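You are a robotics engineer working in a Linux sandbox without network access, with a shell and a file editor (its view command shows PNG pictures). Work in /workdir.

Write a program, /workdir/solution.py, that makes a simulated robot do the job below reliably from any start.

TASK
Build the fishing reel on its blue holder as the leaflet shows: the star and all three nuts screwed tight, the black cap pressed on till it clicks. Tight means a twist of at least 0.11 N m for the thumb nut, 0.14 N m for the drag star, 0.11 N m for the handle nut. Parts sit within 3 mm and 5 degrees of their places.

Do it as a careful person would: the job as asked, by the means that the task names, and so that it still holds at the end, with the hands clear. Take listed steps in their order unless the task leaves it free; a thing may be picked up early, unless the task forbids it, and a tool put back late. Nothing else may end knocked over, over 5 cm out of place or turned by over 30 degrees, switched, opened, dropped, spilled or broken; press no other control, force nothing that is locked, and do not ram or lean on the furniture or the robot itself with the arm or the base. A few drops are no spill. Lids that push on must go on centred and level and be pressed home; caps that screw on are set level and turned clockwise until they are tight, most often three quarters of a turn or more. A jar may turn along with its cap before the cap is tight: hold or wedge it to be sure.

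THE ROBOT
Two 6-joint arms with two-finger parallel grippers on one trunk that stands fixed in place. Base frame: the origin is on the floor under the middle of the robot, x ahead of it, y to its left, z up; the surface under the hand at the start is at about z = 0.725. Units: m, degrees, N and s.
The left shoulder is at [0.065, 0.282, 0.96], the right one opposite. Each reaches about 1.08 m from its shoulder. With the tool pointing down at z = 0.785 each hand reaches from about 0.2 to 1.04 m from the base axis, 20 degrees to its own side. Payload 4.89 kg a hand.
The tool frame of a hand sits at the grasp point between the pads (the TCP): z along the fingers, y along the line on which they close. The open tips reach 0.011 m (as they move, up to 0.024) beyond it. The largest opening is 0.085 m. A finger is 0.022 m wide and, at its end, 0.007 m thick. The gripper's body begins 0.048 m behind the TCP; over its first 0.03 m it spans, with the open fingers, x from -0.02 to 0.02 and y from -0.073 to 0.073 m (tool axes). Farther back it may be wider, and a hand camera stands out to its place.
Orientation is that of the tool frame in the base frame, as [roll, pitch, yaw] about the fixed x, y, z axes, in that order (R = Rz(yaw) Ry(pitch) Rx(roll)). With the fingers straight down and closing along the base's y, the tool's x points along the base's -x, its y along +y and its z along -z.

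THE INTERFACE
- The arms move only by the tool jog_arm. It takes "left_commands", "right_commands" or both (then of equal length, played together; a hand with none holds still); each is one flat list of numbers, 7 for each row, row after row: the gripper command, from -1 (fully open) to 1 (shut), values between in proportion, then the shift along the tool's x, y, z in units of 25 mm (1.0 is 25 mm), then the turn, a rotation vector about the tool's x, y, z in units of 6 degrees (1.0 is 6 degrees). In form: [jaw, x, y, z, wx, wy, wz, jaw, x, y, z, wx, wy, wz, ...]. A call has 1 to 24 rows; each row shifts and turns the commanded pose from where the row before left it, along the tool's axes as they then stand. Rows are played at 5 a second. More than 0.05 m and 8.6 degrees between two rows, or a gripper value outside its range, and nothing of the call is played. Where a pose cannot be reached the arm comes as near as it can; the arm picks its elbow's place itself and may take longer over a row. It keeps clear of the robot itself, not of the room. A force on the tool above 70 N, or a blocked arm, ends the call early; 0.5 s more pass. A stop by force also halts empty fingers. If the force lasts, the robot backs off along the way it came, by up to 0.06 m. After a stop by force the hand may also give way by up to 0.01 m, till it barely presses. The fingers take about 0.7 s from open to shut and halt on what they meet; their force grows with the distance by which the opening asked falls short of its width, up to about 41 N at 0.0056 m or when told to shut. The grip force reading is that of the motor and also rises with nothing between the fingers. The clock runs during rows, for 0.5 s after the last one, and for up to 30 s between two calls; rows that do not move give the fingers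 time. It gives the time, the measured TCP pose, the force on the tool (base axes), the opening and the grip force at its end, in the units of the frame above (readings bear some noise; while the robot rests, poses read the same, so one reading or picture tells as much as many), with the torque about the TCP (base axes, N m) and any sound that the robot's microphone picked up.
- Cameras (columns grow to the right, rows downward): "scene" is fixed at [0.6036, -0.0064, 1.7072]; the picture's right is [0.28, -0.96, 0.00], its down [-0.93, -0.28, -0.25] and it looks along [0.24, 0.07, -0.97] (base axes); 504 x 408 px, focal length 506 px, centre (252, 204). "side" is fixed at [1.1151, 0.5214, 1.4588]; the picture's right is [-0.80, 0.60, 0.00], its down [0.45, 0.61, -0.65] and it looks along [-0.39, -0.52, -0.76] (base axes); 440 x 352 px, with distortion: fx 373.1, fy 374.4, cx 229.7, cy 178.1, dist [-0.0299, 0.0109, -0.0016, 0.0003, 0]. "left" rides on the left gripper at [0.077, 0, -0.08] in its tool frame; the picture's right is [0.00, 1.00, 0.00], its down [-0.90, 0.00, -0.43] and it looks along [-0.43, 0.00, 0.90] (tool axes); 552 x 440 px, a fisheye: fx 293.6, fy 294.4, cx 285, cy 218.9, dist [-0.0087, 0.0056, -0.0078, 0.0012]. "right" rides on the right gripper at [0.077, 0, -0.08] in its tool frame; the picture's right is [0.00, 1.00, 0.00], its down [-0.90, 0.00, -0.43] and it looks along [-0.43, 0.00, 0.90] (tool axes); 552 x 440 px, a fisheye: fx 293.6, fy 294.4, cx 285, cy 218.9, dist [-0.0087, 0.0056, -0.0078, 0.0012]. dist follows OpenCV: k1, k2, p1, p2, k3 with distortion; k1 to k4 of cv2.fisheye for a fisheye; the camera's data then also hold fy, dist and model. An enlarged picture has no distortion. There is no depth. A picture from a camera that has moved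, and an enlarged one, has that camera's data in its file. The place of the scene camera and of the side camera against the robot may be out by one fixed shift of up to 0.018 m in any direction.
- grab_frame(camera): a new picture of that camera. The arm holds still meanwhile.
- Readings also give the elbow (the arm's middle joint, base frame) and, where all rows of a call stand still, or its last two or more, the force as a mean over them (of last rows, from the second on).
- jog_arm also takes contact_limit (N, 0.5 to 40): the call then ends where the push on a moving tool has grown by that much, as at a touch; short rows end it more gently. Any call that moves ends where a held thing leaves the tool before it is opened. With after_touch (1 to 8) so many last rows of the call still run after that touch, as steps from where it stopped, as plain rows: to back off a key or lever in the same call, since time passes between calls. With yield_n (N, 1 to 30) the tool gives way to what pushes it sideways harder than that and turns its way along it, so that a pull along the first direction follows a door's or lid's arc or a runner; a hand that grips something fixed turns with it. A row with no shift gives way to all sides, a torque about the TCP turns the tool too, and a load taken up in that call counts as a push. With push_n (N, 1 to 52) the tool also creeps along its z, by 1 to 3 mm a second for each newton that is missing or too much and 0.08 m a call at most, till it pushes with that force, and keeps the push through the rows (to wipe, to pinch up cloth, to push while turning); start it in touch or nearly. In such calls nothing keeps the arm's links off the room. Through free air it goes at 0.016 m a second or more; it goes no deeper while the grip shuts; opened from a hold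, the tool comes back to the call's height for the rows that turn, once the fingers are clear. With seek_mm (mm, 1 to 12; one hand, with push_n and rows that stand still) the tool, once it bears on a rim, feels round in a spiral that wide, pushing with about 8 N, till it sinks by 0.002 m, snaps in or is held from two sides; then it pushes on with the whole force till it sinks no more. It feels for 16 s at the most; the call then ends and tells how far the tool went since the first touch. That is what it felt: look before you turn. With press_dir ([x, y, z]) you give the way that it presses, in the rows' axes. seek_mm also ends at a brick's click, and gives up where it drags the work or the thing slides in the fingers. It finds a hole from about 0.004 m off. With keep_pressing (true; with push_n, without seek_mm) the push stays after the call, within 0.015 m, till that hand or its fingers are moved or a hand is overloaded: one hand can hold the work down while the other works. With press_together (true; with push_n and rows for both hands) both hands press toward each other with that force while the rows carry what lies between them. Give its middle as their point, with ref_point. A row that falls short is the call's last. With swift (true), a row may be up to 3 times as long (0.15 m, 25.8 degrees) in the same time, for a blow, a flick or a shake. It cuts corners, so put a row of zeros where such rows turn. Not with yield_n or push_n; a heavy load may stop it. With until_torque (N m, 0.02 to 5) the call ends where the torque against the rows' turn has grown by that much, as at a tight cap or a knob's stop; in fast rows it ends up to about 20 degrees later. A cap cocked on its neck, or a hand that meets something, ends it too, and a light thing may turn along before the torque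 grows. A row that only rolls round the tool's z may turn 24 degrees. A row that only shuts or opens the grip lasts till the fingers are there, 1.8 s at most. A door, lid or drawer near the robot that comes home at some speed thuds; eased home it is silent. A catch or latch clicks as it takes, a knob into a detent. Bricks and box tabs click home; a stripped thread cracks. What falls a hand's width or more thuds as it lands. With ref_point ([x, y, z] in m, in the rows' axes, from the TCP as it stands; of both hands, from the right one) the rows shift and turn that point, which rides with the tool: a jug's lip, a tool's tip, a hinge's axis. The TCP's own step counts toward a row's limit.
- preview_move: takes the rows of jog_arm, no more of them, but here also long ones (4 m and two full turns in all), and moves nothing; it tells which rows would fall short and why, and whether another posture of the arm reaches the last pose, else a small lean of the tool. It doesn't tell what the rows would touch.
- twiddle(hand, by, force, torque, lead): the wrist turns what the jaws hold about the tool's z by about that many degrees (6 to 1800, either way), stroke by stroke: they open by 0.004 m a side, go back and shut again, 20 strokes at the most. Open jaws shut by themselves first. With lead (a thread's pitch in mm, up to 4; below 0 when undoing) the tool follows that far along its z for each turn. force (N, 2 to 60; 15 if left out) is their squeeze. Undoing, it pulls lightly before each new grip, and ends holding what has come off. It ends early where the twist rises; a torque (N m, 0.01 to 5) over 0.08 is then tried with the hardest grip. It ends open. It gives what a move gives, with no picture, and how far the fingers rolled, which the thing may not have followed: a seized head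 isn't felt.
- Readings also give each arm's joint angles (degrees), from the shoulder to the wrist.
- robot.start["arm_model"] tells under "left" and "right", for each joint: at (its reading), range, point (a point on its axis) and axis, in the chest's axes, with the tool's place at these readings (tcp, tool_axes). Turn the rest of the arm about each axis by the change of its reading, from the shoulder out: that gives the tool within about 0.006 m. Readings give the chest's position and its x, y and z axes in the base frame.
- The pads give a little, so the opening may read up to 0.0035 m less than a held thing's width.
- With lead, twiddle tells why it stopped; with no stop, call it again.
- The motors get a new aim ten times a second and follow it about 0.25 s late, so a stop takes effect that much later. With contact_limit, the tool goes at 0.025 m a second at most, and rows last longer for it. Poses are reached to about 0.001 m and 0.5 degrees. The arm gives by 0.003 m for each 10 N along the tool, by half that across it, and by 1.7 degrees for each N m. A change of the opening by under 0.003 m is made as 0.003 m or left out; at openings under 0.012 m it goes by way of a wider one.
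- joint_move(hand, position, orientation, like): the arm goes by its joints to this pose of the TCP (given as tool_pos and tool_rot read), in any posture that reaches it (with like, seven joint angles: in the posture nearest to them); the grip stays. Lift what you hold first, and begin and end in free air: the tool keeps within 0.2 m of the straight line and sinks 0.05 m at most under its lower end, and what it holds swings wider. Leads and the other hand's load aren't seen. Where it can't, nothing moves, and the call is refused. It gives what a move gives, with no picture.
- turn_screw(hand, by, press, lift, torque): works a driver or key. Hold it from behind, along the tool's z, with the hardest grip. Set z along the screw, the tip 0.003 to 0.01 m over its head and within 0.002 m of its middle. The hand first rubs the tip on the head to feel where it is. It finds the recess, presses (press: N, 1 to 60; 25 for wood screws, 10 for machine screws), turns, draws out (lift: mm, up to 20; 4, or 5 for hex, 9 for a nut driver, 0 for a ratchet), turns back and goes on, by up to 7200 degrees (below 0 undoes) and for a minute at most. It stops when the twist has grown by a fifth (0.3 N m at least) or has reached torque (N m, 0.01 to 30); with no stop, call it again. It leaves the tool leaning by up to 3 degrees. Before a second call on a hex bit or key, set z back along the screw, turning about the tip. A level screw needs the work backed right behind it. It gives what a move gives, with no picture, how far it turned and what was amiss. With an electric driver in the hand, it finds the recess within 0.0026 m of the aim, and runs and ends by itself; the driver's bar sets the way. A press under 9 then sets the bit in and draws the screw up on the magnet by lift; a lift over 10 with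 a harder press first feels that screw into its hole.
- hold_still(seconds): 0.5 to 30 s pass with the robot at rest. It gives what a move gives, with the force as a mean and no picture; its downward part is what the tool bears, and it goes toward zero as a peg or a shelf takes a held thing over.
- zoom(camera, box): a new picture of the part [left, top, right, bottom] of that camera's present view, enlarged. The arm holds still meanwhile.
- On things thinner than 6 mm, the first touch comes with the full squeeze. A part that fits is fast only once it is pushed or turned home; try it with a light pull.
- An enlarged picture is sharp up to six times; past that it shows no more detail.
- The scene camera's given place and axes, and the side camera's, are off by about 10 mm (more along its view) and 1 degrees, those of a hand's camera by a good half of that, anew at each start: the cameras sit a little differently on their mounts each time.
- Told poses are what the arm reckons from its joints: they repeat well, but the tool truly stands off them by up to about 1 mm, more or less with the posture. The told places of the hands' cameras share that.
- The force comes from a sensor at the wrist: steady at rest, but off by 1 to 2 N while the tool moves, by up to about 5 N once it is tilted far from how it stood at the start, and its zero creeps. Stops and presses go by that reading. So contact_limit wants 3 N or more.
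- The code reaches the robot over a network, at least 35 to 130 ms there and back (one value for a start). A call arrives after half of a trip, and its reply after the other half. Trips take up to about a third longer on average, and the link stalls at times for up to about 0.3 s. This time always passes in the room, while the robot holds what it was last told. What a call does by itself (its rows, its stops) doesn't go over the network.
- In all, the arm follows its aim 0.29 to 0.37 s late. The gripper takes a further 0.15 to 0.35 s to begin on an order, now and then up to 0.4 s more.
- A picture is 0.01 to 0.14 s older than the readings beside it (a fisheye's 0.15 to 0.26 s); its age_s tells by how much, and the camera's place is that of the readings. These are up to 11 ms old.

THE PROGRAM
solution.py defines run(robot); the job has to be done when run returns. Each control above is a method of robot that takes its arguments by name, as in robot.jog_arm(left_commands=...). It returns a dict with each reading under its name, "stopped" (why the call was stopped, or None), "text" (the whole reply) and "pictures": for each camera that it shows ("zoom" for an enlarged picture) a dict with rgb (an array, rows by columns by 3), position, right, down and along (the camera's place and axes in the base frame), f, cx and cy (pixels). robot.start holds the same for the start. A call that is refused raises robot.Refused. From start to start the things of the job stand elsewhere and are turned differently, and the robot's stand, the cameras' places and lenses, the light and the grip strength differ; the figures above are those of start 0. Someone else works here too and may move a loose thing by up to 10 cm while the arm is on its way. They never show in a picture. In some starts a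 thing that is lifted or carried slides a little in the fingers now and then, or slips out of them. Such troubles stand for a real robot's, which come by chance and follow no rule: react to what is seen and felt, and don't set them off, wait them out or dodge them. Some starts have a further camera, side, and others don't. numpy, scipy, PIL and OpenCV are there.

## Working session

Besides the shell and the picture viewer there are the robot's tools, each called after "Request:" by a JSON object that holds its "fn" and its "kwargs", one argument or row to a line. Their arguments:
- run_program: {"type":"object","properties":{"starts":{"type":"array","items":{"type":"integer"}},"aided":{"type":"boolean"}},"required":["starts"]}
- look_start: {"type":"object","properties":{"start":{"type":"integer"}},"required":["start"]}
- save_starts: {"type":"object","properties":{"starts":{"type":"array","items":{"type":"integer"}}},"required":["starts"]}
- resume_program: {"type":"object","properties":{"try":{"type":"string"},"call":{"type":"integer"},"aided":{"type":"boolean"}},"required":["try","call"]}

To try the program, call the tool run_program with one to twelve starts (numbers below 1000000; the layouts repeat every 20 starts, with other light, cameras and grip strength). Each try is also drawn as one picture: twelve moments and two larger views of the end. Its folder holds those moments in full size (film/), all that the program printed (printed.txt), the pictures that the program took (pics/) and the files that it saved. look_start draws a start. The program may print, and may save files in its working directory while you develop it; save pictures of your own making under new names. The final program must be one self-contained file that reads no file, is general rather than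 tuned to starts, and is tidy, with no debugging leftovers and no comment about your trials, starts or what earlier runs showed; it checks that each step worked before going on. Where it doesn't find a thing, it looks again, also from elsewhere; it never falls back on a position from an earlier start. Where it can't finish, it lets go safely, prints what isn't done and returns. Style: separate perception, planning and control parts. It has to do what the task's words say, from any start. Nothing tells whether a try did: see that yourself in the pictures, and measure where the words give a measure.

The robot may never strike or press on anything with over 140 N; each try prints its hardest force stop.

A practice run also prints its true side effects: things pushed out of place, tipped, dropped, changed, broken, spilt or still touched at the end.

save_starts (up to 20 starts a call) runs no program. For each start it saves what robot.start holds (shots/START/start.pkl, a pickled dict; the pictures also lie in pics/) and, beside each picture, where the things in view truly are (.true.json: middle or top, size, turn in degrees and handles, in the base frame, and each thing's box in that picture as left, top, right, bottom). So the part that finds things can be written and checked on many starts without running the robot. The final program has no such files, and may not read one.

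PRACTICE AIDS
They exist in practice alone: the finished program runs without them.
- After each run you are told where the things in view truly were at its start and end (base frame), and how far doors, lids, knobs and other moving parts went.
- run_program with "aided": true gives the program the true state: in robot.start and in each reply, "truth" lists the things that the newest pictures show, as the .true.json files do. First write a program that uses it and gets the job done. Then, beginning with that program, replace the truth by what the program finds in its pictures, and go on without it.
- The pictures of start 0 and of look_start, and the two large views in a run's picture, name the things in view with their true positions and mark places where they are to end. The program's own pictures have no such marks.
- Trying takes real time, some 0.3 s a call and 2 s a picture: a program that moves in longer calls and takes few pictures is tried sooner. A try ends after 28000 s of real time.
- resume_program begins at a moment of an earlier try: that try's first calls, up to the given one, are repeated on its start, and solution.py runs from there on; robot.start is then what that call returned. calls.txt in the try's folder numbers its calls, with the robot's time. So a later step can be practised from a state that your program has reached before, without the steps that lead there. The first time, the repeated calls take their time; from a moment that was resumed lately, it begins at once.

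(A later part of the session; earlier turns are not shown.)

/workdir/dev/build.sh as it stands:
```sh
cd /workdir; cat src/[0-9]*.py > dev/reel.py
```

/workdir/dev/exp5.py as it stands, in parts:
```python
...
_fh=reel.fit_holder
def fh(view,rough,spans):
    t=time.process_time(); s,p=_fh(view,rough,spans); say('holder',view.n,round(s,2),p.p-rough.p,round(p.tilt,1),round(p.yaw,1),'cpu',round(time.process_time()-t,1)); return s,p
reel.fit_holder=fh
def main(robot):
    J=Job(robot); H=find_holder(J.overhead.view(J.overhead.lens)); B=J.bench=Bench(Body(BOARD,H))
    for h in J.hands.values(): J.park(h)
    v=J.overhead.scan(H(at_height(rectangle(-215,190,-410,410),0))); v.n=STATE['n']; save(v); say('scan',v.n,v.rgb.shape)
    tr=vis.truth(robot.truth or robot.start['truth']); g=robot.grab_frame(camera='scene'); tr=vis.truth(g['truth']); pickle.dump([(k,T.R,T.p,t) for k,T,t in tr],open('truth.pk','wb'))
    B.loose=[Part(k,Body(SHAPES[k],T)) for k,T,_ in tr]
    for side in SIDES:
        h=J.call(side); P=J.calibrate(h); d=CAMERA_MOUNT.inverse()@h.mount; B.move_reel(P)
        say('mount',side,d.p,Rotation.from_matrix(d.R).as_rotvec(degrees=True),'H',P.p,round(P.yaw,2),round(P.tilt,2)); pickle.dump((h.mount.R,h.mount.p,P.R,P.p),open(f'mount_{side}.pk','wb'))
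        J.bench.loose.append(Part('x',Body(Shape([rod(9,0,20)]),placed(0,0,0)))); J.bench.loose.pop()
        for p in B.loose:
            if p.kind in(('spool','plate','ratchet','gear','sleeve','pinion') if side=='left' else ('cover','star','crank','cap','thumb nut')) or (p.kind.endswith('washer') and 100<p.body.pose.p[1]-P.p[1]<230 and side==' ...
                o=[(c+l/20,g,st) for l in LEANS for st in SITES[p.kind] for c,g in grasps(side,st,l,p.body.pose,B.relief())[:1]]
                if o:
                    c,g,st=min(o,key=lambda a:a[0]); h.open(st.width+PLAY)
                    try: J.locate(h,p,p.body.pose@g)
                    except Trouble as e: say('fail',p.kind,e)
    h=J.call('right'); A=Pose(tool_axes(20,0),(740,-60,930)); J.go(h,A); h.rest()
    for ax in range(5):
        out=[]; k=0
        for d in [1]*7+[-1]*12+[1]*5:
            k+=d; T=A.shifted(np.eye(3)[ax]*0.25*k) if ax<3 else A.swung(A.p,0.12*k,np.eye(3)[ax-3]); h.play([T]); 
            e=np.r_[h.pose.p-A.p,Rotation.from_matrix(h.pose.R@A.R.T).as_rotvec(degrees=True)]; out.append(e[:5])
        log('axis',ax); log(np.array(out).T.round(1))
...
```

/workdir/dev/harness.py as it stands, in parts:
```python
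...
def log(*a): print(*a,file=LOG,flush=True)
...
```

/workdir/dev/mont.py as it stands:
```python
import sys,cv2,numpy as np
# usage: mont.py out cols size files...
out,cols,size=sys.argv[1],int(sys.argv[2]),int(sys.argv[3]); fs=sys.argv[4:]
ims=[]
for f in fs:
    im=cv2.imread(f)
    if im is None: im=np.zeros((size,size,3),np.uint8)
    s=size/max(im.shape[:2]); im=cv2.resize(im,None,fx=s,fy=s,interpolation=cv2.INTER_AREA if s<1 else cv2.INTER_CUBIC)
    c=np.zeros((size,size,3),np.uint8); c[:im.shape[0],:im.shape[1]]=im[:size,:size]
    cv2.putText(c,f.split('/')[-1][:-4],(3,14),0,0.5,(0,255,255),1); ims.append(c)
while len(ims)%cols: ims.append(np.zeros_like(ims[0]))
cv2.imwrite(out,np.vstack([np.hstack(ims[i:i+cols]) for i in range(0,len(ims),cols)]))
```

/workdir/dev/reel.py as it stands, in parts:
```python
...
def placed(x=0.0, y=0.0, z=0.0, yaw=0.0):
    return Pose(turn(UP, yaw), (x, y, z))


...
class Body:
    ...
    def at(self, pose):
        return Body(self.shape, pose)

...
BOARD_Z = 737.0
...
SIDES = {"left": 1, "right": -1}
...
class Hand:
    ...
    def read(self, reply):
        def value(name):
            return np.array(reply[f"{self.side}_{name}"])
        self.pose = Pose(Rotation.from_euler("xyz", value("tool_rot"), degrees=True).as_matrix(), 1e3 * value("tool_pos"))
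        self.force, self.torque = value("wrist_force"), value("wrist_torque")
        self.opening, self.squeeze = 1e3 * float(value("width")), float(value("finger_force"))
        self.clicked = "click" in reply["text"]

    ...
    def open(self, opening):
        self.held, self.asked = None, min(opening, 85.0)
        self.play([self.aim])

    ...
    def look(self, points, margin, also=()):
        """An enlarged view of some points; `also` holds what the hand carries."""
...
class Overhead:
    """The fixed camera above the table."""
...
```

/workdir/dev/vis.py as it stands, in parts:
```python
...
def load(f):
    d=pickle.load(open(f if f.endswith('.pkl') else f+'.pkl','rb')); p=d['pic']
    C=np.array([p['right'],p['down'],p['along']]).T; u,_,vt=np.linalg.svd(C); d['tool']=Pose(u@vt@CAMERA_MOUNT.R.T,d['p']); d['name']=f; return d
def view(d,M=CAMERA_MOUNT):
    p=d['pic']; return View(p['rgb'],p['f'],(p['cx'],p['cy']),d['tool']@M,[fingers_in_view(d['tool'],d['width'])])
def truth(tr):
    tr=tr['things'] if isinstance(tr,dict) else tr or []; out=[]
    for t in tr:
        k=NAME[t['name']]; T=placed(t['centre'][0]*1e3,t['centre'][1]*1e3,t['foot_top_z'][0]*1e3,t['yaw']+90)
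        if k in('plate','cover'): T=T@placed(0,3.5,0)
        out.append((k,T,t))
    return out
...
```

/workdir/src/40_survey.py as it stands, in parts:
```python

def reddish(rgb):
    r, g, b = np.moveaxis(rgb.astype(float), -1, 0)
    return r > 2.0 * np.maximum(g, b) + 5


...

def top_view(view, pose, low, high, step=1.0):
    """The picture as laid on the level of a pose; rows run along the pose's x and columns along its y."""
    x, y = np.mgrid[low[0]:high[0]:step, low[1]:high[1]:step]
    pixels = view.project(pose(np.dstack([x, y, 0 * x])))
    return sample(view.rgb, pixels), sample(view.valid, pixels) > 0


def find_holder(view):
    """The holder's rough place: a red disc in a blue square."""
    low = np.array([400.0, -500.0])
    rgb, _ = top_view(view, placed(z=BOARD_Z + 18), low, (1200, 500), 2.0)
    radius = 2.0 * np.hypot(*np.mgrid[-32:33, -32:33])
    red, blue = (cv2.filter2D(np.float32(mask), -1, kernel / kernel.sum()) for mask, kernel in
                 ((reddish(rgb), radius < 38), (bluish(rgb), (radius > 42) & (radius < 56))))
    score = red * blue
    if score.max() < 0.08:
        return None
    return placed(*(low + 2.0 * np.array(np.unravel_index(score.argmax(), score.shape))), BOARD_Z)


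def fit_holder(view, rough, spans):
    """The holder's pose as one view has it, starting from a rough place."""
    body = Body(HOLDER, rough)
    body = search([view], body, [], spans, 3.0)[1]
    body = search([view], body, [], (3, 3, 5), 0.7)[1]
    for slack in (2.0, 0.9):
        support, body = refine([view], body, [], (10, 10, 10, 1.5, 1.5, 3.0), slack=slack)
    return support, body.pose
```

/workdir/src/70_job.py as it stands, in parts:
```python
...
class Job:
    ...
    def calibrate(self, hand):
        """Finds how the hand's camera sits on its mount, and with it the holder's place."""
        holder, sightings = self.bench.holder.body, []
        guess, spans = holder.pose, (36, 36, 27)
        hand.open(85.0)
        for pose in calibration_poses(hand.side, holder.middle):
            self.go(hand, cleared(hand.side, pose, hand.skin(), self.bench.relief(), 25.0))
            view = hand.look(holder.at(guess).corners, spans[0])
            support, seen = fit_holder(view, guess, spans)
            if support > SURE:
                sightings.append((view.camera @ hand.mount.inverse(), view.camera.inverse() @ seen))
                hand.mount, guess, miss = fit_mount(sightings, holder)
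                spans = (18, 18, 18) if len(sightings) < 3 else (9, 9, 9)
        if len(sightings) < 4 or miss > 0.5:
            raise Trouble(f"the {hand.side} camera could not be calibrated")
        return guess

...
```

```bash
cd /workdir; python3 dev/mont.py tmp/m.png 3 504 shots/{126,106,49}/pics/000_scene.png
```

```text
(no output)
```

View /workdir/tmp/m.png

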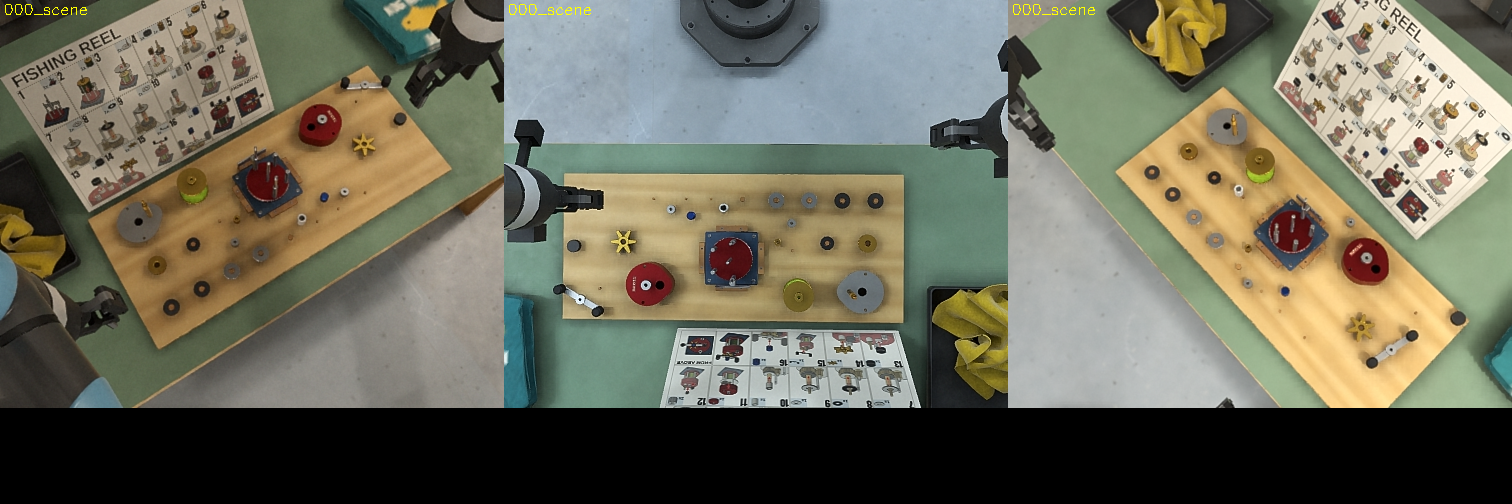

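```bash
cd /workdir; python3 - <<'E'
s=open('src/40_survey.py').read()
a=s.index('def reddish'); b=s.index('def top_view')
s=s[:a]+s[b:]
a=s.index('def find_holder'); b=s.index('def fit_holder')
s=s[:a]+'''def find_holder(view, around, span):
    """The holder's rough place: a red disc in a blue square."""
    rgb, valid = top_view(view, placed(*around[:2], BOARD_Z + 18), (-span, -span), (span, span), 2.0)
    r, g, b = np.moveaxis(np.log(np.float32(rgb) + 8), -1, 0)
    radius = 2.0 * np.hypot(*np.mgrid[-32:33, -32:33])
    red, blue = (np.maximum(0, cv2.filter2D(valid * (tint - np.median(tint[valid])), -1, area / area.sum())) for tint, area in
                 ((r - g, radius < 38), (b - (r + g) / 2, (radius > 42) & (radius < 56))))
    score = red * blue
    return placed(*(around[:2] - span + 2.0 * np.array(np.unravel_index(score.argmax(), score.shape))), BOARD_Z)


'''+s[b:]
s=s.replace('''def fit_holder(view, rough, spans):''','''def fit_holder(view, rough):''').replace("spans, 3.0)[1]","(18, 18, 24), 3.0)[1]")
open('src/40_survey.py','w').write(s)
s=open('src/70_job.py').read()
s=s.replace("guess, spans = holder.pose, (36, 36, 27)","guess = holder.pose")
s=s.replace('''            view = hand.look(holder.at(guess).corners, spans[0])
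            support, seen = fit_holder(view, guess, spans)''','''            view = hand.look(holder.at(guess).corners, (45.0, 18.0, 12.0)[min(len(sightings), 2)])
            support, seen = fit_holder(view, guess if sightings else find_holder(view, guess.p, 130.0))''')
s=s.replace('''                spans = (18, 18, 18) if len(sightings) < 3 else (9, 9, 9)
''','')
open('src/70_job.py','w').write(s)
s=open('dev/exp5.py').read()
s=s.replace("def fh(view,rough,spans)","def fh(view,rough)").replace("_fh(view,rough,spans)","_fh(view,rough)").replace("find_holder(J.overhead.view(J.overhead.lens))","find_holder(J.overhead.view(J.overhead.lens),np.array([800,0]),400)")
open('dev/exp5.py','w').write(s)
E
sh dev/build.sh; cd dev; python3 - <<'E'
from vis import *
import json
for s in list(range(24))+[26,29,49,69,106,126]:
    st=pickle.load(open(f'/workdir/shots/{s}/start.pkl','rb'))
    class R: start=st
    O=Overhead(R); H=find_holder(O.view(O.lens),np.array([800,0]),400)
    g=[T for k,T,_ in truth(json.load(open(f'/workdir/shots/{s}/pics/000_scene.true.json'))) if k=='gear']
    print(s,H and (H.p[:2]-(g[0].p[:2]+(30,-255)) if g else H.p),end=' | ')
for s in (4,6,9,12):
  for side in SIDES:
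    d=load(f'/workdir/runs/013_start{s}/h_{side}_0'); v=view(d); t=time.time(); r=find_holder(v,np.array([800,20]),130); sc,p=fit_holder(v,r); print(r.p,sc,p.p,time.time()-t)
E
```

```text
0 [12. -6.] | 1 [ 10. -32.] | 2 [ 0. -6.] | 3 [0. 2.] | 4 [-16.  -2.] | 5 [ 6. 10.] | 6 [10.  4.] | 7 [-8. -8.] | 8 [ 2. -4.] | 9 [ -4. -12.] | 10 [-20.   4.] | 11 [-6. 22.] | 12 [-4.  4.] | 13 [-2.  0.] | 14 [ 4. -6.] | 15 [-10.   4.] | 16 [ 16. -10.] | 17 [ 2. -2.] | 18 [-10.  -2.] | 19 [-16.   8.] | 20 [ -2. -14.] | 21 [24. -2.] | 22 [12.  8.] | 23 [4. 2.] | 26 [10. 16.] | 29 [0. 6.] | 49 [ 4. -8.] | 69 [ 2. -2.] | 106 [10. -4.] | 126 [2. 0.] | [796.  98. 737.] 0.8098969391550214 [793.93  96.84 738.55] 0.15271592140197754
[780. 102. 737.] 0.835404812664486 [778.27 101.03 739.34] 0.15103459358215332
[784.  -4. 737.] 0.8567767240194157 [783.84  -3.49 737.58] 0.1485912799835205
[782.  -4. 737.] 0.8353116802312606 [779.37  -6.06 750.88] 0.15350723266601562
[788.   4. 737.] 0.8261894982563178 [787.87   4.64 737.86] 0.14905190467834473
[788.   0. 737.] 0.8031718119289659 [787.9    1.01 733.99] 0.14852237701416016
[796.   2. 737.] 0.6829605185043917 [794.23   1.83 739.56] 0.1480238437652588
[786.   0. 737.] 0.7490210756588809 [788.46  -0.09 730.75] 0.1491851806640625
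```

Request:
{"fn": "run_program", "kwargs": {
  "starts": [20,21,23,25,27,28,31,34,36,126],
  "aided": true
}}

```text
start 20: the program ran to its end; ended at 302 s after 266 calls; force stops 0; side effects: none; picture: runs/016_start20/film.png
truly, at the start (base frame, m): braid spool middle [0.894, 0.156, 0.765], turned -5.0 degrees; drive plate middle [0.9, 0.291, 0.786], turned -90.0 degrees; pinion middle [0.765, 0.06, 0.744], turned 80.0 degrees; ratchet wheel middle [0.81, 0.23, 0.745], turned -90.0 degrees; main gear middle [0.81, 0.305, 0.747], turned -90.0 degrees; carbon washer middle [0.73, 0.32, 0.746], turned -90.0 degrees; steel washer middle [0.73, 0.196, 0.746], turned -90.0 degrees; carbon washer middle [0.73, 0.258, 0.746], turned -90.0 degrees; steel washer middle [0.73, 0.134, 0.746], turned -90.0 degrees; spacer sleeve middle [0.77, 0.186, 0.747], turned -81.0 degrees; side cover middle [0.926, -0.067, 0.757], turned 107.0 degrees; crank handle middle [0.884, -0.246, 0.751], turned 152.0 degrees; thumb nut middle [0.79, -0.023, 0.743], turned 28.0 degrees; thumb nut middle [0.839, 0.14, 0.743], turned 156.0 degrees; spool cap middle [0.78, -0.212, 0.744], turned 10.0 degrees; drag star middle [0.81, -0.155, 0.746], turned -90.0 degrees
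truly, at the end (base frame, m): braid spool middle [0.894, 0.156, 0.765], turned -5.0 degrees; drive plate middle [0.9, 0.291, 0.786], turned -90.0 degrees; pinion middle [0.765, 0.06, 0.744], turned 80.0 degrees; ratchet wheel middle [0.81, 0.23, 0.745], turned -90.0 degrees; main gear middle [0.81, 0.305, 0.747], turned -90.0 degrees; carbon washer middle [0.73, 0.32, 0.746], turned -90.0 degrees; steel washer middle [0.73, 0.196, 0.746], turned -90.0 degrees; carbon washer middle [0.73, 0.258, 0.746], turned -90.0 degrees; steel washer middle [0.73, 0.134, 0.746], turned -90.0 degrees; spacer sleeve middle [0.77, 0.186, 0.747], turned -81.0 degrees; side cover middle [0.926, -0.067, 0.757], turned 107.0 degrees; crank handle middle [0.884, -0.246, 0.751], turned 152.0 degrees; thumb nut middle [0.79, -0.023, 0.743], turned 28.0 degrees; thumb nut middle [0.839, 0.14, 0.743], turned 156.0 degrees; spool cap middle [0.78, -0.212, 0.744], turned 10.0 degrees; drag star middle [0.81, -0.155, 0.746], turned -90.0 degrees

start 21: the program ran to its end; ended at 322 s after 265 calls; force stops 0; side effects: none; picture: runs/016_start21/film.png
truly, at the start (base frame, m): braid spool middle [0.855, 0.125, 0.765], turned -90.0 degrees; drive plate middle [0.85, 0.241, 0.786], turned -90.0 degrees; pinion middle [0.881, -0.061, 0.744], turned 129.0 degrees; ratchet wheel middle [0.76, 0.18, 0.745], turned -90.0 degrees; main gear middle [0.76, 0.255, 0.747], turned -90.0 degrees; carbon washer middle [0.68, 0.27, 0.746], turned -90.0 degrees; steel washer middle [0.68, 0.146, 0.746], turned -90.0 degrees; carbon washer middle [0.68, 0.208, 0.746], turned -90.0 degrees; steel washer middle [0.68, 0.084, 0.746], turned -90.0 degrees; spacer sleeve middle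 [0.866, -0.001, 0.747], turned 53.0 degrees; side cover middle [0.848, -0.131, 0.757], turned -90.0 degrees; crank handle middle [0.875, -0.292, 0.751], turned 14.0 degrees; thumb nut middle [0.662, -0.175, 0.743], turned 59.0 degrees; thumb nut middle [0.689, -0.058, 0.743], turned -84.0 degrees; spool cap middle [0.713, -0.205, 0.744], turned -83.0 degrees; drag star middle [0.76, -0.205, 0.746], turned -90.0 degrees
truly, at the end (base frame, m): braid spool middle [0.855, 0.125, 0.765], turned -90.0 degrees; drive plate middle [0.85, 0.241, 0.786], turned -90.0 degrees; pinion middle [0.881, -0.061, 0.744], turned 129.0 degrees; ratchet wheel middle [0.76, 0.18, 0.745], turned -90.0 degrees; main gear middle [0.76, 0.255, 0.747], turned -90.0 degrees; carbon washer middle [0.68, 0.27, 0.746], turned -90.0 degrees; steel washer middle [0.68, 0.146, 0.746], turned -90.0 degrees; carbon washer middle [0.68, 0.208, 0.746], turned -90.0 degrees; steel washer middle [0.68, 0.084, 0.746], turned -90.0 degrees; spacer sleeve middle [0.866, -0.001, 0.747], turned 53.0 degrees; side cover middle [0.848, -0.131, 0.757], turned -90.0 degrees; crank handle middle [0.875, -0.292, 0.751], turned 14.0 degrees; thumb nut middle [0.662, -0.175, 0.743], turned 59.0 degrees; thumb nut middle [0.689, -0.058, 0.743], turned -84.0 degrees; spool cap middle [0.713, -0.205, 0.744], turned -83.0 degrees; drag star middle [0.76, -0.205, 0.746], turned -90.0 degrees

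start 23: the program ran to its end; ended at 303 s after 260 calls; force stops 0; side effects: none; picture: runs/016_start23/film.png
truly, at the start (base frame, m): braid spool middle [0.775, 0.015, 0.765], turned 100.0 degrees; drive plate middle [0.85, 0.141, 0.786], turned -90.0 degrees; pinion middle [0.921, -0.193, 0.732], turned -178.0 degrees; ratchet wheel middle [0.76, 0.08, 0.745], turned -90.0 degrees; main gear middle [0.76, 0.155, 0.747], turned -90.0 degrees; carbon washer middle [0.68, 0.17, 0.746], turned -90.0 degrees; steel washer middle [0.68, 0.046, 0.746], turned -90.0 degrees; carbon washer middle [0.68, 0.108, 0.746], turned -90.0 degrees; steel washer middle [0.68, -0.016, 0.746], turned -90.0 degrees; spacer sleeve middle [0.678, -0.08, 0.747], turned -90.0 degrees; side cover middle [0.848, -0.231, 0.757], turned -90.0 degrees; crank handle middle [0.777, -0.429, 0.75], turned 65.0 degrees; thumb nut middle [0.754, -0.194, 0.743], turned 69.0 degrees; thumb nut middle [0.696, -0.145, 0.743], turned 69.0 degrees; spool cap middle [0.899, -0.351, 0.744], turned -120.0 degrees; drag star middle [0.76, -0.305, 0.746], turned -90.0 degrees
truly, at the end (base frame, m): braid spool middle [0.775, 0.015, 0.765], turned 100.0 degrees; drive plate middle [0.85, 0.141, 0.786], turned -90.0 degrees; pinion middle [0.921, -0.193, 0.732], turned -178.0 degrees; ratchet wheel middle [0.76, 0.08, 0.745], turned -90.0 degrees; main gear middle [0.76, 0.155, 0.747], turned -90.0 degrees; carbon washer middle [0.68, 0.17, 0.746], turned -90.0 degrees; steel washer middle [0.68, 0.046, 0.746], turned -90.0 degrees; carbon washer middle [0.68, 0.108, 0.746], turned -90.0 degrees; steel washer middle [0.68, -0.016, 0.746], turned -90.0 degrees; spacer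 sleeve middle [0.678, -0.08, 0.747], turned -90.0 degrees; side cover middle [0.848, -0.231, 0.757], turned -90.0 degrees; crank handle middle [0.779, -0.424, 0.751], turned 69.0 degrees; thumb nut middle [0.754, -0.194, 0.743], turned 69.0 degrees; thumb nut middle [0.696, -0.145, 0.743], turned 69.0 degrees; spool cap middle [0.899, -0.351, 0.744], turned -120.0 degrees; drag star middle [0.76, -0.305, 0.746], turned -90.0 degrees

start 25: the program ran to its end; ended at 308 s after 260 calls; force stops 0; side effects: none; picture: runs/016_start25/film.png
truly, at the start (base frame, m): braid spool middle [0.855, 0.125, 0.765], turned -90.0 degrees; drive plate middle [0.85, 0.242, 0.786], turned -90.0 degrees; pinion middle [0.863, 0.027, 0.744], turned -55.0 degrees; ratchet wheel middle [0.76, 0.18, 0.745], turned -90.0 degrees; main gear middle [0.76, 0.255, 0.747], turned -90.0 degrees; carbon washer middle [0.68, 0.27, 0.746], turned -90.0 degrees; steel washer middle [0.68, 0.146, 0.746], turned -90.0 degrees; carbon washer middle [0.68, 0.208, 0.746], turned -90.0 degrees; steel washer middle [0.68, 0.084, 0.746], turned -90.0 degrees; spacer sleeve middle [0.838, 0.074, 0.747], turned -110.0 degrees; side cover middle [0.862, -0.164, 0.757], turned 154.0 degrees; crank handle middle [0.794, -0.308, 0.751], turned -14.0 degrees; thumb nut middle [0.735, 0.13, 0.743], turned 42.0 degrees; thumb nut middle [0.872, -0.08, 0.743], turned -101.0 degrees; spool cap middle [0.894, -0.252, 0.744], turned 77.0 degrees; drag star middle [0.76, -0.205, 0.746], turned -90.0 degrees
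truly, at the end (base frame, m): braid spool middle [0.855, 0.125, 0.765], turned -90.0 degrees; drive plate middle [0.85, 0.242, 0.786], turned -90.0 degrees; pinion middle [0.863, 0.027, 0.744], turned -55.0 degrees; ratchet wheel middle [0.76, 0.18, 0.745], turned -90.0 degrees; main gear middle [0.76, 0.255, 0.747], turned -90.0 degrees; carbon washer middle [0.68, 0.27, 0.746], turned -90.0 degrees; steel washer middle [0.68, 0.146, 0.746], turned -90.0 degrees; carbon washer middle [0.68, 0.208, 0.746], turned -90.0 degrees; steel washer middle [0.68, 0.084, 0.746], turned -90.0 degrees; spacer sleeve middle [0.838, 0.074, 0.747], turned -110.0 degrees; side cover middle [0.862, -0.164, 0.757], turned 154.0 degrees; crank handle middle [0.794, -0.308, 0.751], turned -14.0 degrees; thumb nut middle [0.735, 0.13, 0.743], turned 42.0 degrees; thumb nut middle [0.872, -0.08, 0.743], turned -101.0 degrees; spool cap middle [0.894, -0.252, 0.744], turned 77.0 degrees; drag star middle [0.76, -0.205, 0.746], turned -90.0 degrees

start 27: the program ran to its end; ended at 290 s after 254 calls; force stops 0; side effects: none; picture: runs/016_start27/film.png
truly, at the start (base frame, m): braid spool middle [0.955, 0.025, 0.765], turned -90.0 degrees; drive plate middle [0.95, 0.141, 0.786], turned -90.0 degrees; pinion middle [0.774, -0.196, 0.744], turned -88.0 degrees; ratchet wheel middle [0.86, 0.08, 0.745], turned -90.0 degrees; main gear middle [0.86, 0.155, 0.747], turned -90.0 degrees; carbon washer middle [0.78, 0.17, 0.746], turned -90.0 degrees; steel washer middle [0.78, 0.046, 0.746], turned -90.0 degrees; carbon washer middle [0.78, 0.108, 0.746], turned -90.0 degrees; steel washer middle [0.78, -0.016, 0.746], turned -90.0 degrees; spacer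 sleeve middle [0.972, -0.061, 0.747], turned -5.0 degrees; side cover middle [0.948, -0.231, 0.757], turned -90.0 degrees; crank handle middle [0.906, -0.408, 0.751], turned 149.0 degrees; thumb nut middle [0.778, -0.233, 0.743], turned 55.0 degrees; thumb nut middle [0.806, -0.172, 0.743], turned -52.0 degrees; spool cap middle [0.866, -0.198, 0.744], turned -56.0 degrees; drag star middle [0.86, -0.305, 0.746], turned -90.0 degrees
truly, at the end (base frame, m): braid spool middle [0.955, 0.025, 0.765], turned -90.0 degrees; drive plate middle [0.95, 0.141, 0.786], turned -90.0 degrees; pinion middle [0.774, -0.196, 0.744], turned -88.0 degrees; ratchet wheel middle [0.86, 0.08, 0.745], turned -90.0 degrees; main gear middle [0.86, 0.155, 0.747], turned -90.0 degrees; carbon washer middle [0.78, 0.17, 0.746], turned -90.0 degrees; steel washer middle [0.78, 0.046, 0.746], turned -90.0 degrees; carbon washer middle [0.78, 0.108, 0.746], turned -90.0 degrees; steel washer middle [0.78, -0.016, 0.746], turned -90.0 degrees; spacer sleeve middle [0.972, -0.061, 0.747], turned -5.0 degrees; side cover middle [0.948, -0.231, 0.757], turned -90.0 degrees; crank handle middle [0.906, -0.408, 0.751], turned 149.0 degrees; thumb nut middle [0.778, -0.233, 0.743], turned 55.0 degrees; thumb nut middle [0.806, -0.172, 0.743], turned -52.0 degrees; spool cap middle [0.866, -0.198, 0.744], turned -56.0 degrees; drag star middle [0.86, -0.305, 0.746], turned -90.0 degrees

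start 28: the program ran to its end; ended at 307 s after 264 calls; force stops 0; side effects: none; picture: runs/016_start28/film.png
truly, at the start (base frame, m): braid spool middle [0.905, 0.075, 0.765], turned -90.0 degrees; drive plate middle [0.9, 0.191, 0.786], turned -90.0 degrees; pinion middle [0.813, 0.034, 0.744], turned -105.0 degrees; ratchet wheel middle [0.81, 0.13, 0.745], turned -90.0 degrees; main gear middle [0.81, 0.205, 0.747], turned -90.0 degrees; carbon washer middle [0.73, 0.22, 0.746], turned -90.0 degrees; steel washer middle [0.73, 0.096, 0.746], turned -90.0 degrees; carbon washer middle [0.73, 0.158, 0.746], turned -90.0 degrees; steel washer middle [0.73, 0.034, 0.746], turned -90.0 degrees; spacer sleeve middle [0.731, -0.152, 0.747], turned 19.0 degrees; side cover middle [0.97, -0.322, 0.755], turned -95.0 degrees; crank handle middle [0.816, -0.352, 0.751], turned 89.0 degrees; thumb nut middle [0.794, -0.14, 0.743], turned -162.0 degrees; thumb nut middle [0.762, -0.063, 0.743], turned 2.0 degrees; spool cap middle [0.9, -0.209, 0.744], turned 157.0 degrees; drag star middle [0.81, -0.255, 0.746], turned -90.0 degrees
truly, at the end (base frame, m): braid spool middle [0.905, 0.075, 0.765], turned -90.0 degrees; drive plate middle [0.9, 0.191, 0.786], turned -90.0 degrees; pinion middle [0.813, 0.034, 0.744], turned -105.0 degrees; ratchet wheel middle [0.81, 0.13, 0.745], turned -90.0 degrees; main gear middle [0.81, 0.205, 0.747], turned -90.0 degrees; carbon washer middle [0.73, 0.22, 0.746], turned -90.0 degrees; steel washer middle [0.73, 0.096, 0.746], turned -90.0 degrees; carbon washer middle [0.73, 0.158, 0.746], turned -90.0 degrees; steel washer middle [0.73, 0.034, 0.746], turned -90.0 degrees; spacer sleeve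 middle [0.731, -0.152, 0.747], turned 19.0 degrees; side cover middle [0.97, -0.322, 0.755], turned -95.0 degrees; crank handle middle [0.816, -0.352, 0.751], turned 89.0 degrees; thumb nut middle [0.794, -0.14, 0.743], turned -162.0 degrees; thumb nut middle [0.762, -0.063, 0.743], turned 2.0 degrees; spool cap middle [0.9, -0.209, 0.744], turned 157.0 degrees; drag star middle [0.81, -0.255, 0.746], turned -90.0 degrees

start 31: the program ran to its end; ended at 283 s after 258 calls; force stops 0; side effects: none; picture: runs/016_start31/film.png
truly, at the start (base frame, m): braid spool middle [0.844, 0.082, 0.765], turned -90.0 degrees; drive plate middle [0.85, 0.191, 0.786], turned -90.0 degrees; pinion middle [0.923, -0.123, 0.732], turned 10.0 degrees; ratchet wheel middle [0.76, 0.13, 0.745], turned -90.0 degrees; main gear middle [0.76, 0.205, 0.747], turned -90.0 degrees; carbon washer middle [0.68, 0.22, 0.746], turned -90.0 degrees; steel washer middle [0.68, 0.096, 0.746], turned -90.0 degrees; carbon washer middle [0.68, 0.158, 0.746], turned -90.0 degrees; steel washer middle [0.68, 0.034, 0.746], turned -90.0 degrees; spacer sleeve middle [0.808, -0.138, 0.747], turned 95.0 degrees; side cover middle [0.856, -0.242, 0.757], turned 150.0 degrees; crank handle middle [0.801, -0.389, 0.747], turned -100.0 degrees; thumb nut middle [0.678, -0.09, 0.743], turned -90.0 degrees; thumb nut middle [0.684, -0.043, 0.743], turned -23.0 degrees; spool cap middle [0.722, -0.329, 0.744], turned -156.0 degrees; drag star middle [0.76, -0.255, 0.746], turned -90.0 degrees
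truly, at the end (base frame, m): braid spool middle [0.844, 0.082, 0.765], turned -90.0 degrees; drive plate middle [0.85, 0.191, 0.786], turned -90.0 degrees; pinion middle [0.923, -0.123, 0.732], turned 10.0 degrees; ratchet wheel middle [0.76, 0.13, 0.745], turned -90.0 degrees; main gear middle [0.76, 0.205, 0.747], turned -90.0 degrees; carbon washer middle [0.68, 0.22, 0.746], turned -90.0 degrees; steel washer middle [0.68, 0.096, 0.746], turned -90.0 degrees; carbon washer middle [0.68, 0.158, 0.746], turned -90.0 degrees; steel washer middle [0.68, 0.034, 0.746], turned -90.0 degrees; spacer sleeve middle [0.808, -0.138, 0.747], turned 95.0 degrees; side cover middle [0.856, -0.242, 0.757], turned 150.0 degrees; crank handle middle [0.803, -0.388, 0.747], turned -83.0 degrees; thumb nut middle [0.678, -0.09, 0.743], turned -90.0 degrees; thumb nut middle [0.684, -0.043, 0.743], turned -23.0 degrees; spool cap middle [0.722, -0.329, 0.744], turned -156.0 degrees; drag star middle [0.76, -0.255, 0.746], turned -90.0 degrees

start 34: the program ran to its end; ended at 297 s after 265 calls; force stops 0; side effects: none; picture: runs/016_start34/film.png
truly, at the start (base frame, m): braid spool middle [0.955, 0.175, 0.765], turned -90.0 degrees; drive plate middle [0.95, 0.291, 0.786], turned -90.0 degrees; pinion middle [0.891, 0.163, 0.744], turned 44.0 degrees; ratchet wheel middle [0.86, 0.23, 0.745], turned -90.0 degrees; main gear middle [0.86, 0.305, 0.747], turned -90.0 degrees; carbon washer middle [0.78, 0.32, 0.746], turned -90.0 degrees; steel washer middle [0.78, 0.196, 0.746], turned -90.0 degrees; carbon washer middle [0.78, 0.258, 0.746], turned -90.0 degrees; steel washer middle [0.78, 0.134, 0.746], turned -90.0 degrees; spacer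 sleeve middle [0.803, 0.045, 0.747], turned 137.0 degrees; side cover middle [0.948, -0.081, 0.757], turned -90.0 degrees; crank handle middle [1.003, -0.225, 0.751], turned -169.0 degrees; thumb nut middle [0.839, 0.132, 0.743], turned 179.0 degrees; thumb nut middle [0.81, -0.044, 0.743], turned -63.0 degrees; spool cap middle [0.838, -0.209, 0.744], turned 126.0 degrees; drag star middle [0.86, -0.155, 0.746], turned -90.0 degrees
truly, at the end (base frame, m): braid spool middle [0.955, 0.175, 0.765], turned -90.0 degrees; drive plate middle [0.95, 0.291, 0.786], turned -90.0 degrees; pinion middle [0.891, 0.163, 0.744], turned 44.0 degrees; ratchet wheel middle [0.86, 0.23, 0.745], turned -90.0 degrees; main gear middle [0.86, 0.305, 0.747], turned -90.0 degrees; carbon washer middle [0.78, 0.32, 0.746], turned -90.0 degrees; steel washer middle [0.78, 0.196, 0.746], turned -90.0 degrees; carbon washer middle [0.78, 0.258, 0.746], turned -90.0 degrees; steel washer middle [0.78, 0.134, 0.746], turned -90.0 degrees; spacer sleeve middle [0.803, 0.045, 0.747], turned 137.0 degrees; side cover middle [0.948, -0.081, 0.757], turned -90.0 degrees; crank handle middle [1.003, -0.225, 0.751], turned -169.0 degrees; thumb nut middle [0.839, 0.132, 0.743], turned 179.0 degrees; thumb nut middle [0.81, -0.044, 0.743], turned -63.0 degrees; spool cap middle [0.838, -0.209, 0.744], turned 126.0 degrees; drag star middle [0.86, -0.155, 0.746], turned -90.0 degrees

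start 36: the program ran to its end; ended at 314 s after 271 calls; force stops 0; side effects: none; picture: runs/016_start36/film.png
truly, at the start (base frame, m): braid spool middle [0.931, 0.05, 0.765], turned -4.0 degrees; drive plate middle [0.95, 0.192, 0.786], turned -90.0 degrees; pinion middle [0.806, -0.005, 0.744], turned 7.0 degrees; ratchet wheel middle [0.86, 0.13, 0.745], turned -90.0 degrees; main gear middle [0.86, 0.205, 0.747], turned -90.0 degrees; carbon washer middle [0.78, 0.22, 0.746], turned -90.0 degrees; steel washer middle [0.78, 0.096, 0.746], turned -90.0 degrees; carbon washer middle [0.78, 0.158, 0.746], turned -90.0 degrees; steel washer middle [0.78, 0.034, 0.746], turned -90.0 degrees; spacer sleeve middle [0.85, -0.134, 0.747], turned -34.0 degrees; side cover middle [0.973, -0.188, 0.757], turned -58.0 degrees; crank handle middle [0.95, -0.329, 0.751], turned -112.0 degrees; thumb nut middle [0.806, -0.078, 0.743], turned 154.0 degrees; thumb nut middle [0.855, 0.062, 0.743], turned 38.0 degrees; spool cap middle [0.866, -0.341, 0.744], turned 37.0 degrees; drag star middle [0.86, -0.255, 0.746], turned -90.0 degrees
truly, at the end (base frame, m): braid spool middle [0.931, 0.05, 0.765], turned -4.0 degrees; drive plate middle [0.95, 0.192, 0.786], turned -90.0 degrees; pinion middle [0.806, -0.005, 0.744], turned 7.0 degrees; ratchet wheel middle [0.86, 0.13, 0.745], turned -90.0 degrees; main gear middle [0.86, 0.205, 0.747], turned -90.0 degrees; carbon washer middle [0.78, 0.22, 0.746], turned -90.0 degrees; steel washer middle [0.78, 0.096, 0.746], turned -90.0 degrees; carbon washer middle [0.78, 0.158, 0.746], turned -90.0 degrees; steel washer middle [0.78, 0.034, 0.746], turned -90.0 degrees; spacer sleeve middle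 [0.85, -0.134, 0.747], turned -34.0 degrees; side cover middle [0.973, -0.188, 0.757], turned -58.0 degrees; crank handle middle [0.95, -0.329, 0.751], turned -112.0 degrees; thumb nut middle [0.806, -0.078, 0.743], turned 154.0 degrees; thumb nut middle [0.855, 0.062, 0.743], turned 38.0 degrees; spool cap middle [0.866, -0.341, 0.744], turned 37.0 degrees; drag star middle [0.86, -0.255, 0.746], turned -90.0 degrees

start 126: the program ran to its end; ended at 302 s after 258 calls; force stops 0; side effects: none; picture: runs/016_start126/film.png
truly, at the start (base frame, m): braid spool middle [0.855, 0.125, 0.765], turned -90.0 degrees; drive plate middle [0.85, 0.241, 0.786], turned -90.0 degrees; pinion middle [0.759, 0.087, 0.744], turned -176.0 degrees; ratchet wheel middle [0.76, 0.18, 0.745], turned -90.0 degrees; main gear middle [0.76, 0.255, 0.747], turned -90.0 degrees; carbon washer middle [0.68, 0.27, 0.746], turned -90.0 degrees; steel washer middle [0.68, 0.146, 0.746], turned -90.0 degrees; carbon washer middle [0.68, 0.208, 0.746], turned -90.0 degrees; steel washer middle [0.68, 0.084, 0.746], turned -90.0 degrees; spacer sleeve middle [0.695, -0.015, 0.747], turned 31.0 degrees; side cover middle [0.838, -0.152, 0.757], turned 88.0 degrees; crank handle middle [0.871, -0.288, 0.751], turned 61.0 degrees; thumb nut middle [0.723, 0.113, 0.743], turned -168.0 degrees; thumb nut middle [0.698, -0.115, 0.743], turned -65.0 degrees; spool cap middle [0.769, -0.301, 0.744], turned -88.0 degrees; drag star middle [0.76, -0.205, 0.746], turned -90.0 degrees
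truly, at the end (base frame, m): braid spool middle [0.855, 0.125, 0.765], turned -90.0 degrees; drive plate middle [0.85, 0.241, 0.786], turned -90.0 degrees; pinion middle [0.759, 0.087, 0.744], turned -176.0 degrees; ratchet wheel middle [0.76, 0.18, 0.745], turned -90.0 degrees; main gear middle [0.76, 0.255, 0.747], turned -90.0 degrees; carbon washer middle [0.68, 0.27, 0.746], turned -90.0 degrees; steel washer middle [0.68, 0.146, 0.746], turned -90.0 degrees; carbon washer middle [0.68, 0.208, 0.746], turned -90.0 degrees; steel washer middle [0.68, 0.084, 0.746], turned -90.0 degrees; spacer sleeve middle [0.695, -0.015, 0.747], turned 31.0 degrees; side cover middle [0.838, -0.152, 0.757], turned 88.0 degrees; crank handle middle [0.871, -0.288, 0.751], turned 61.0 degrees; thumb nut middle [0.723, 0.113, 0.743], turned -168.0 degrees; thumb nut middle [0.698, -0.115, 0.743], turned -65.0 degrees; spool cap middle [0.769, -0.301, 0.744], turned -88.0 degrees; drag star middle [0.76, -0.205, 0.746], turned -90.0 degrees
```

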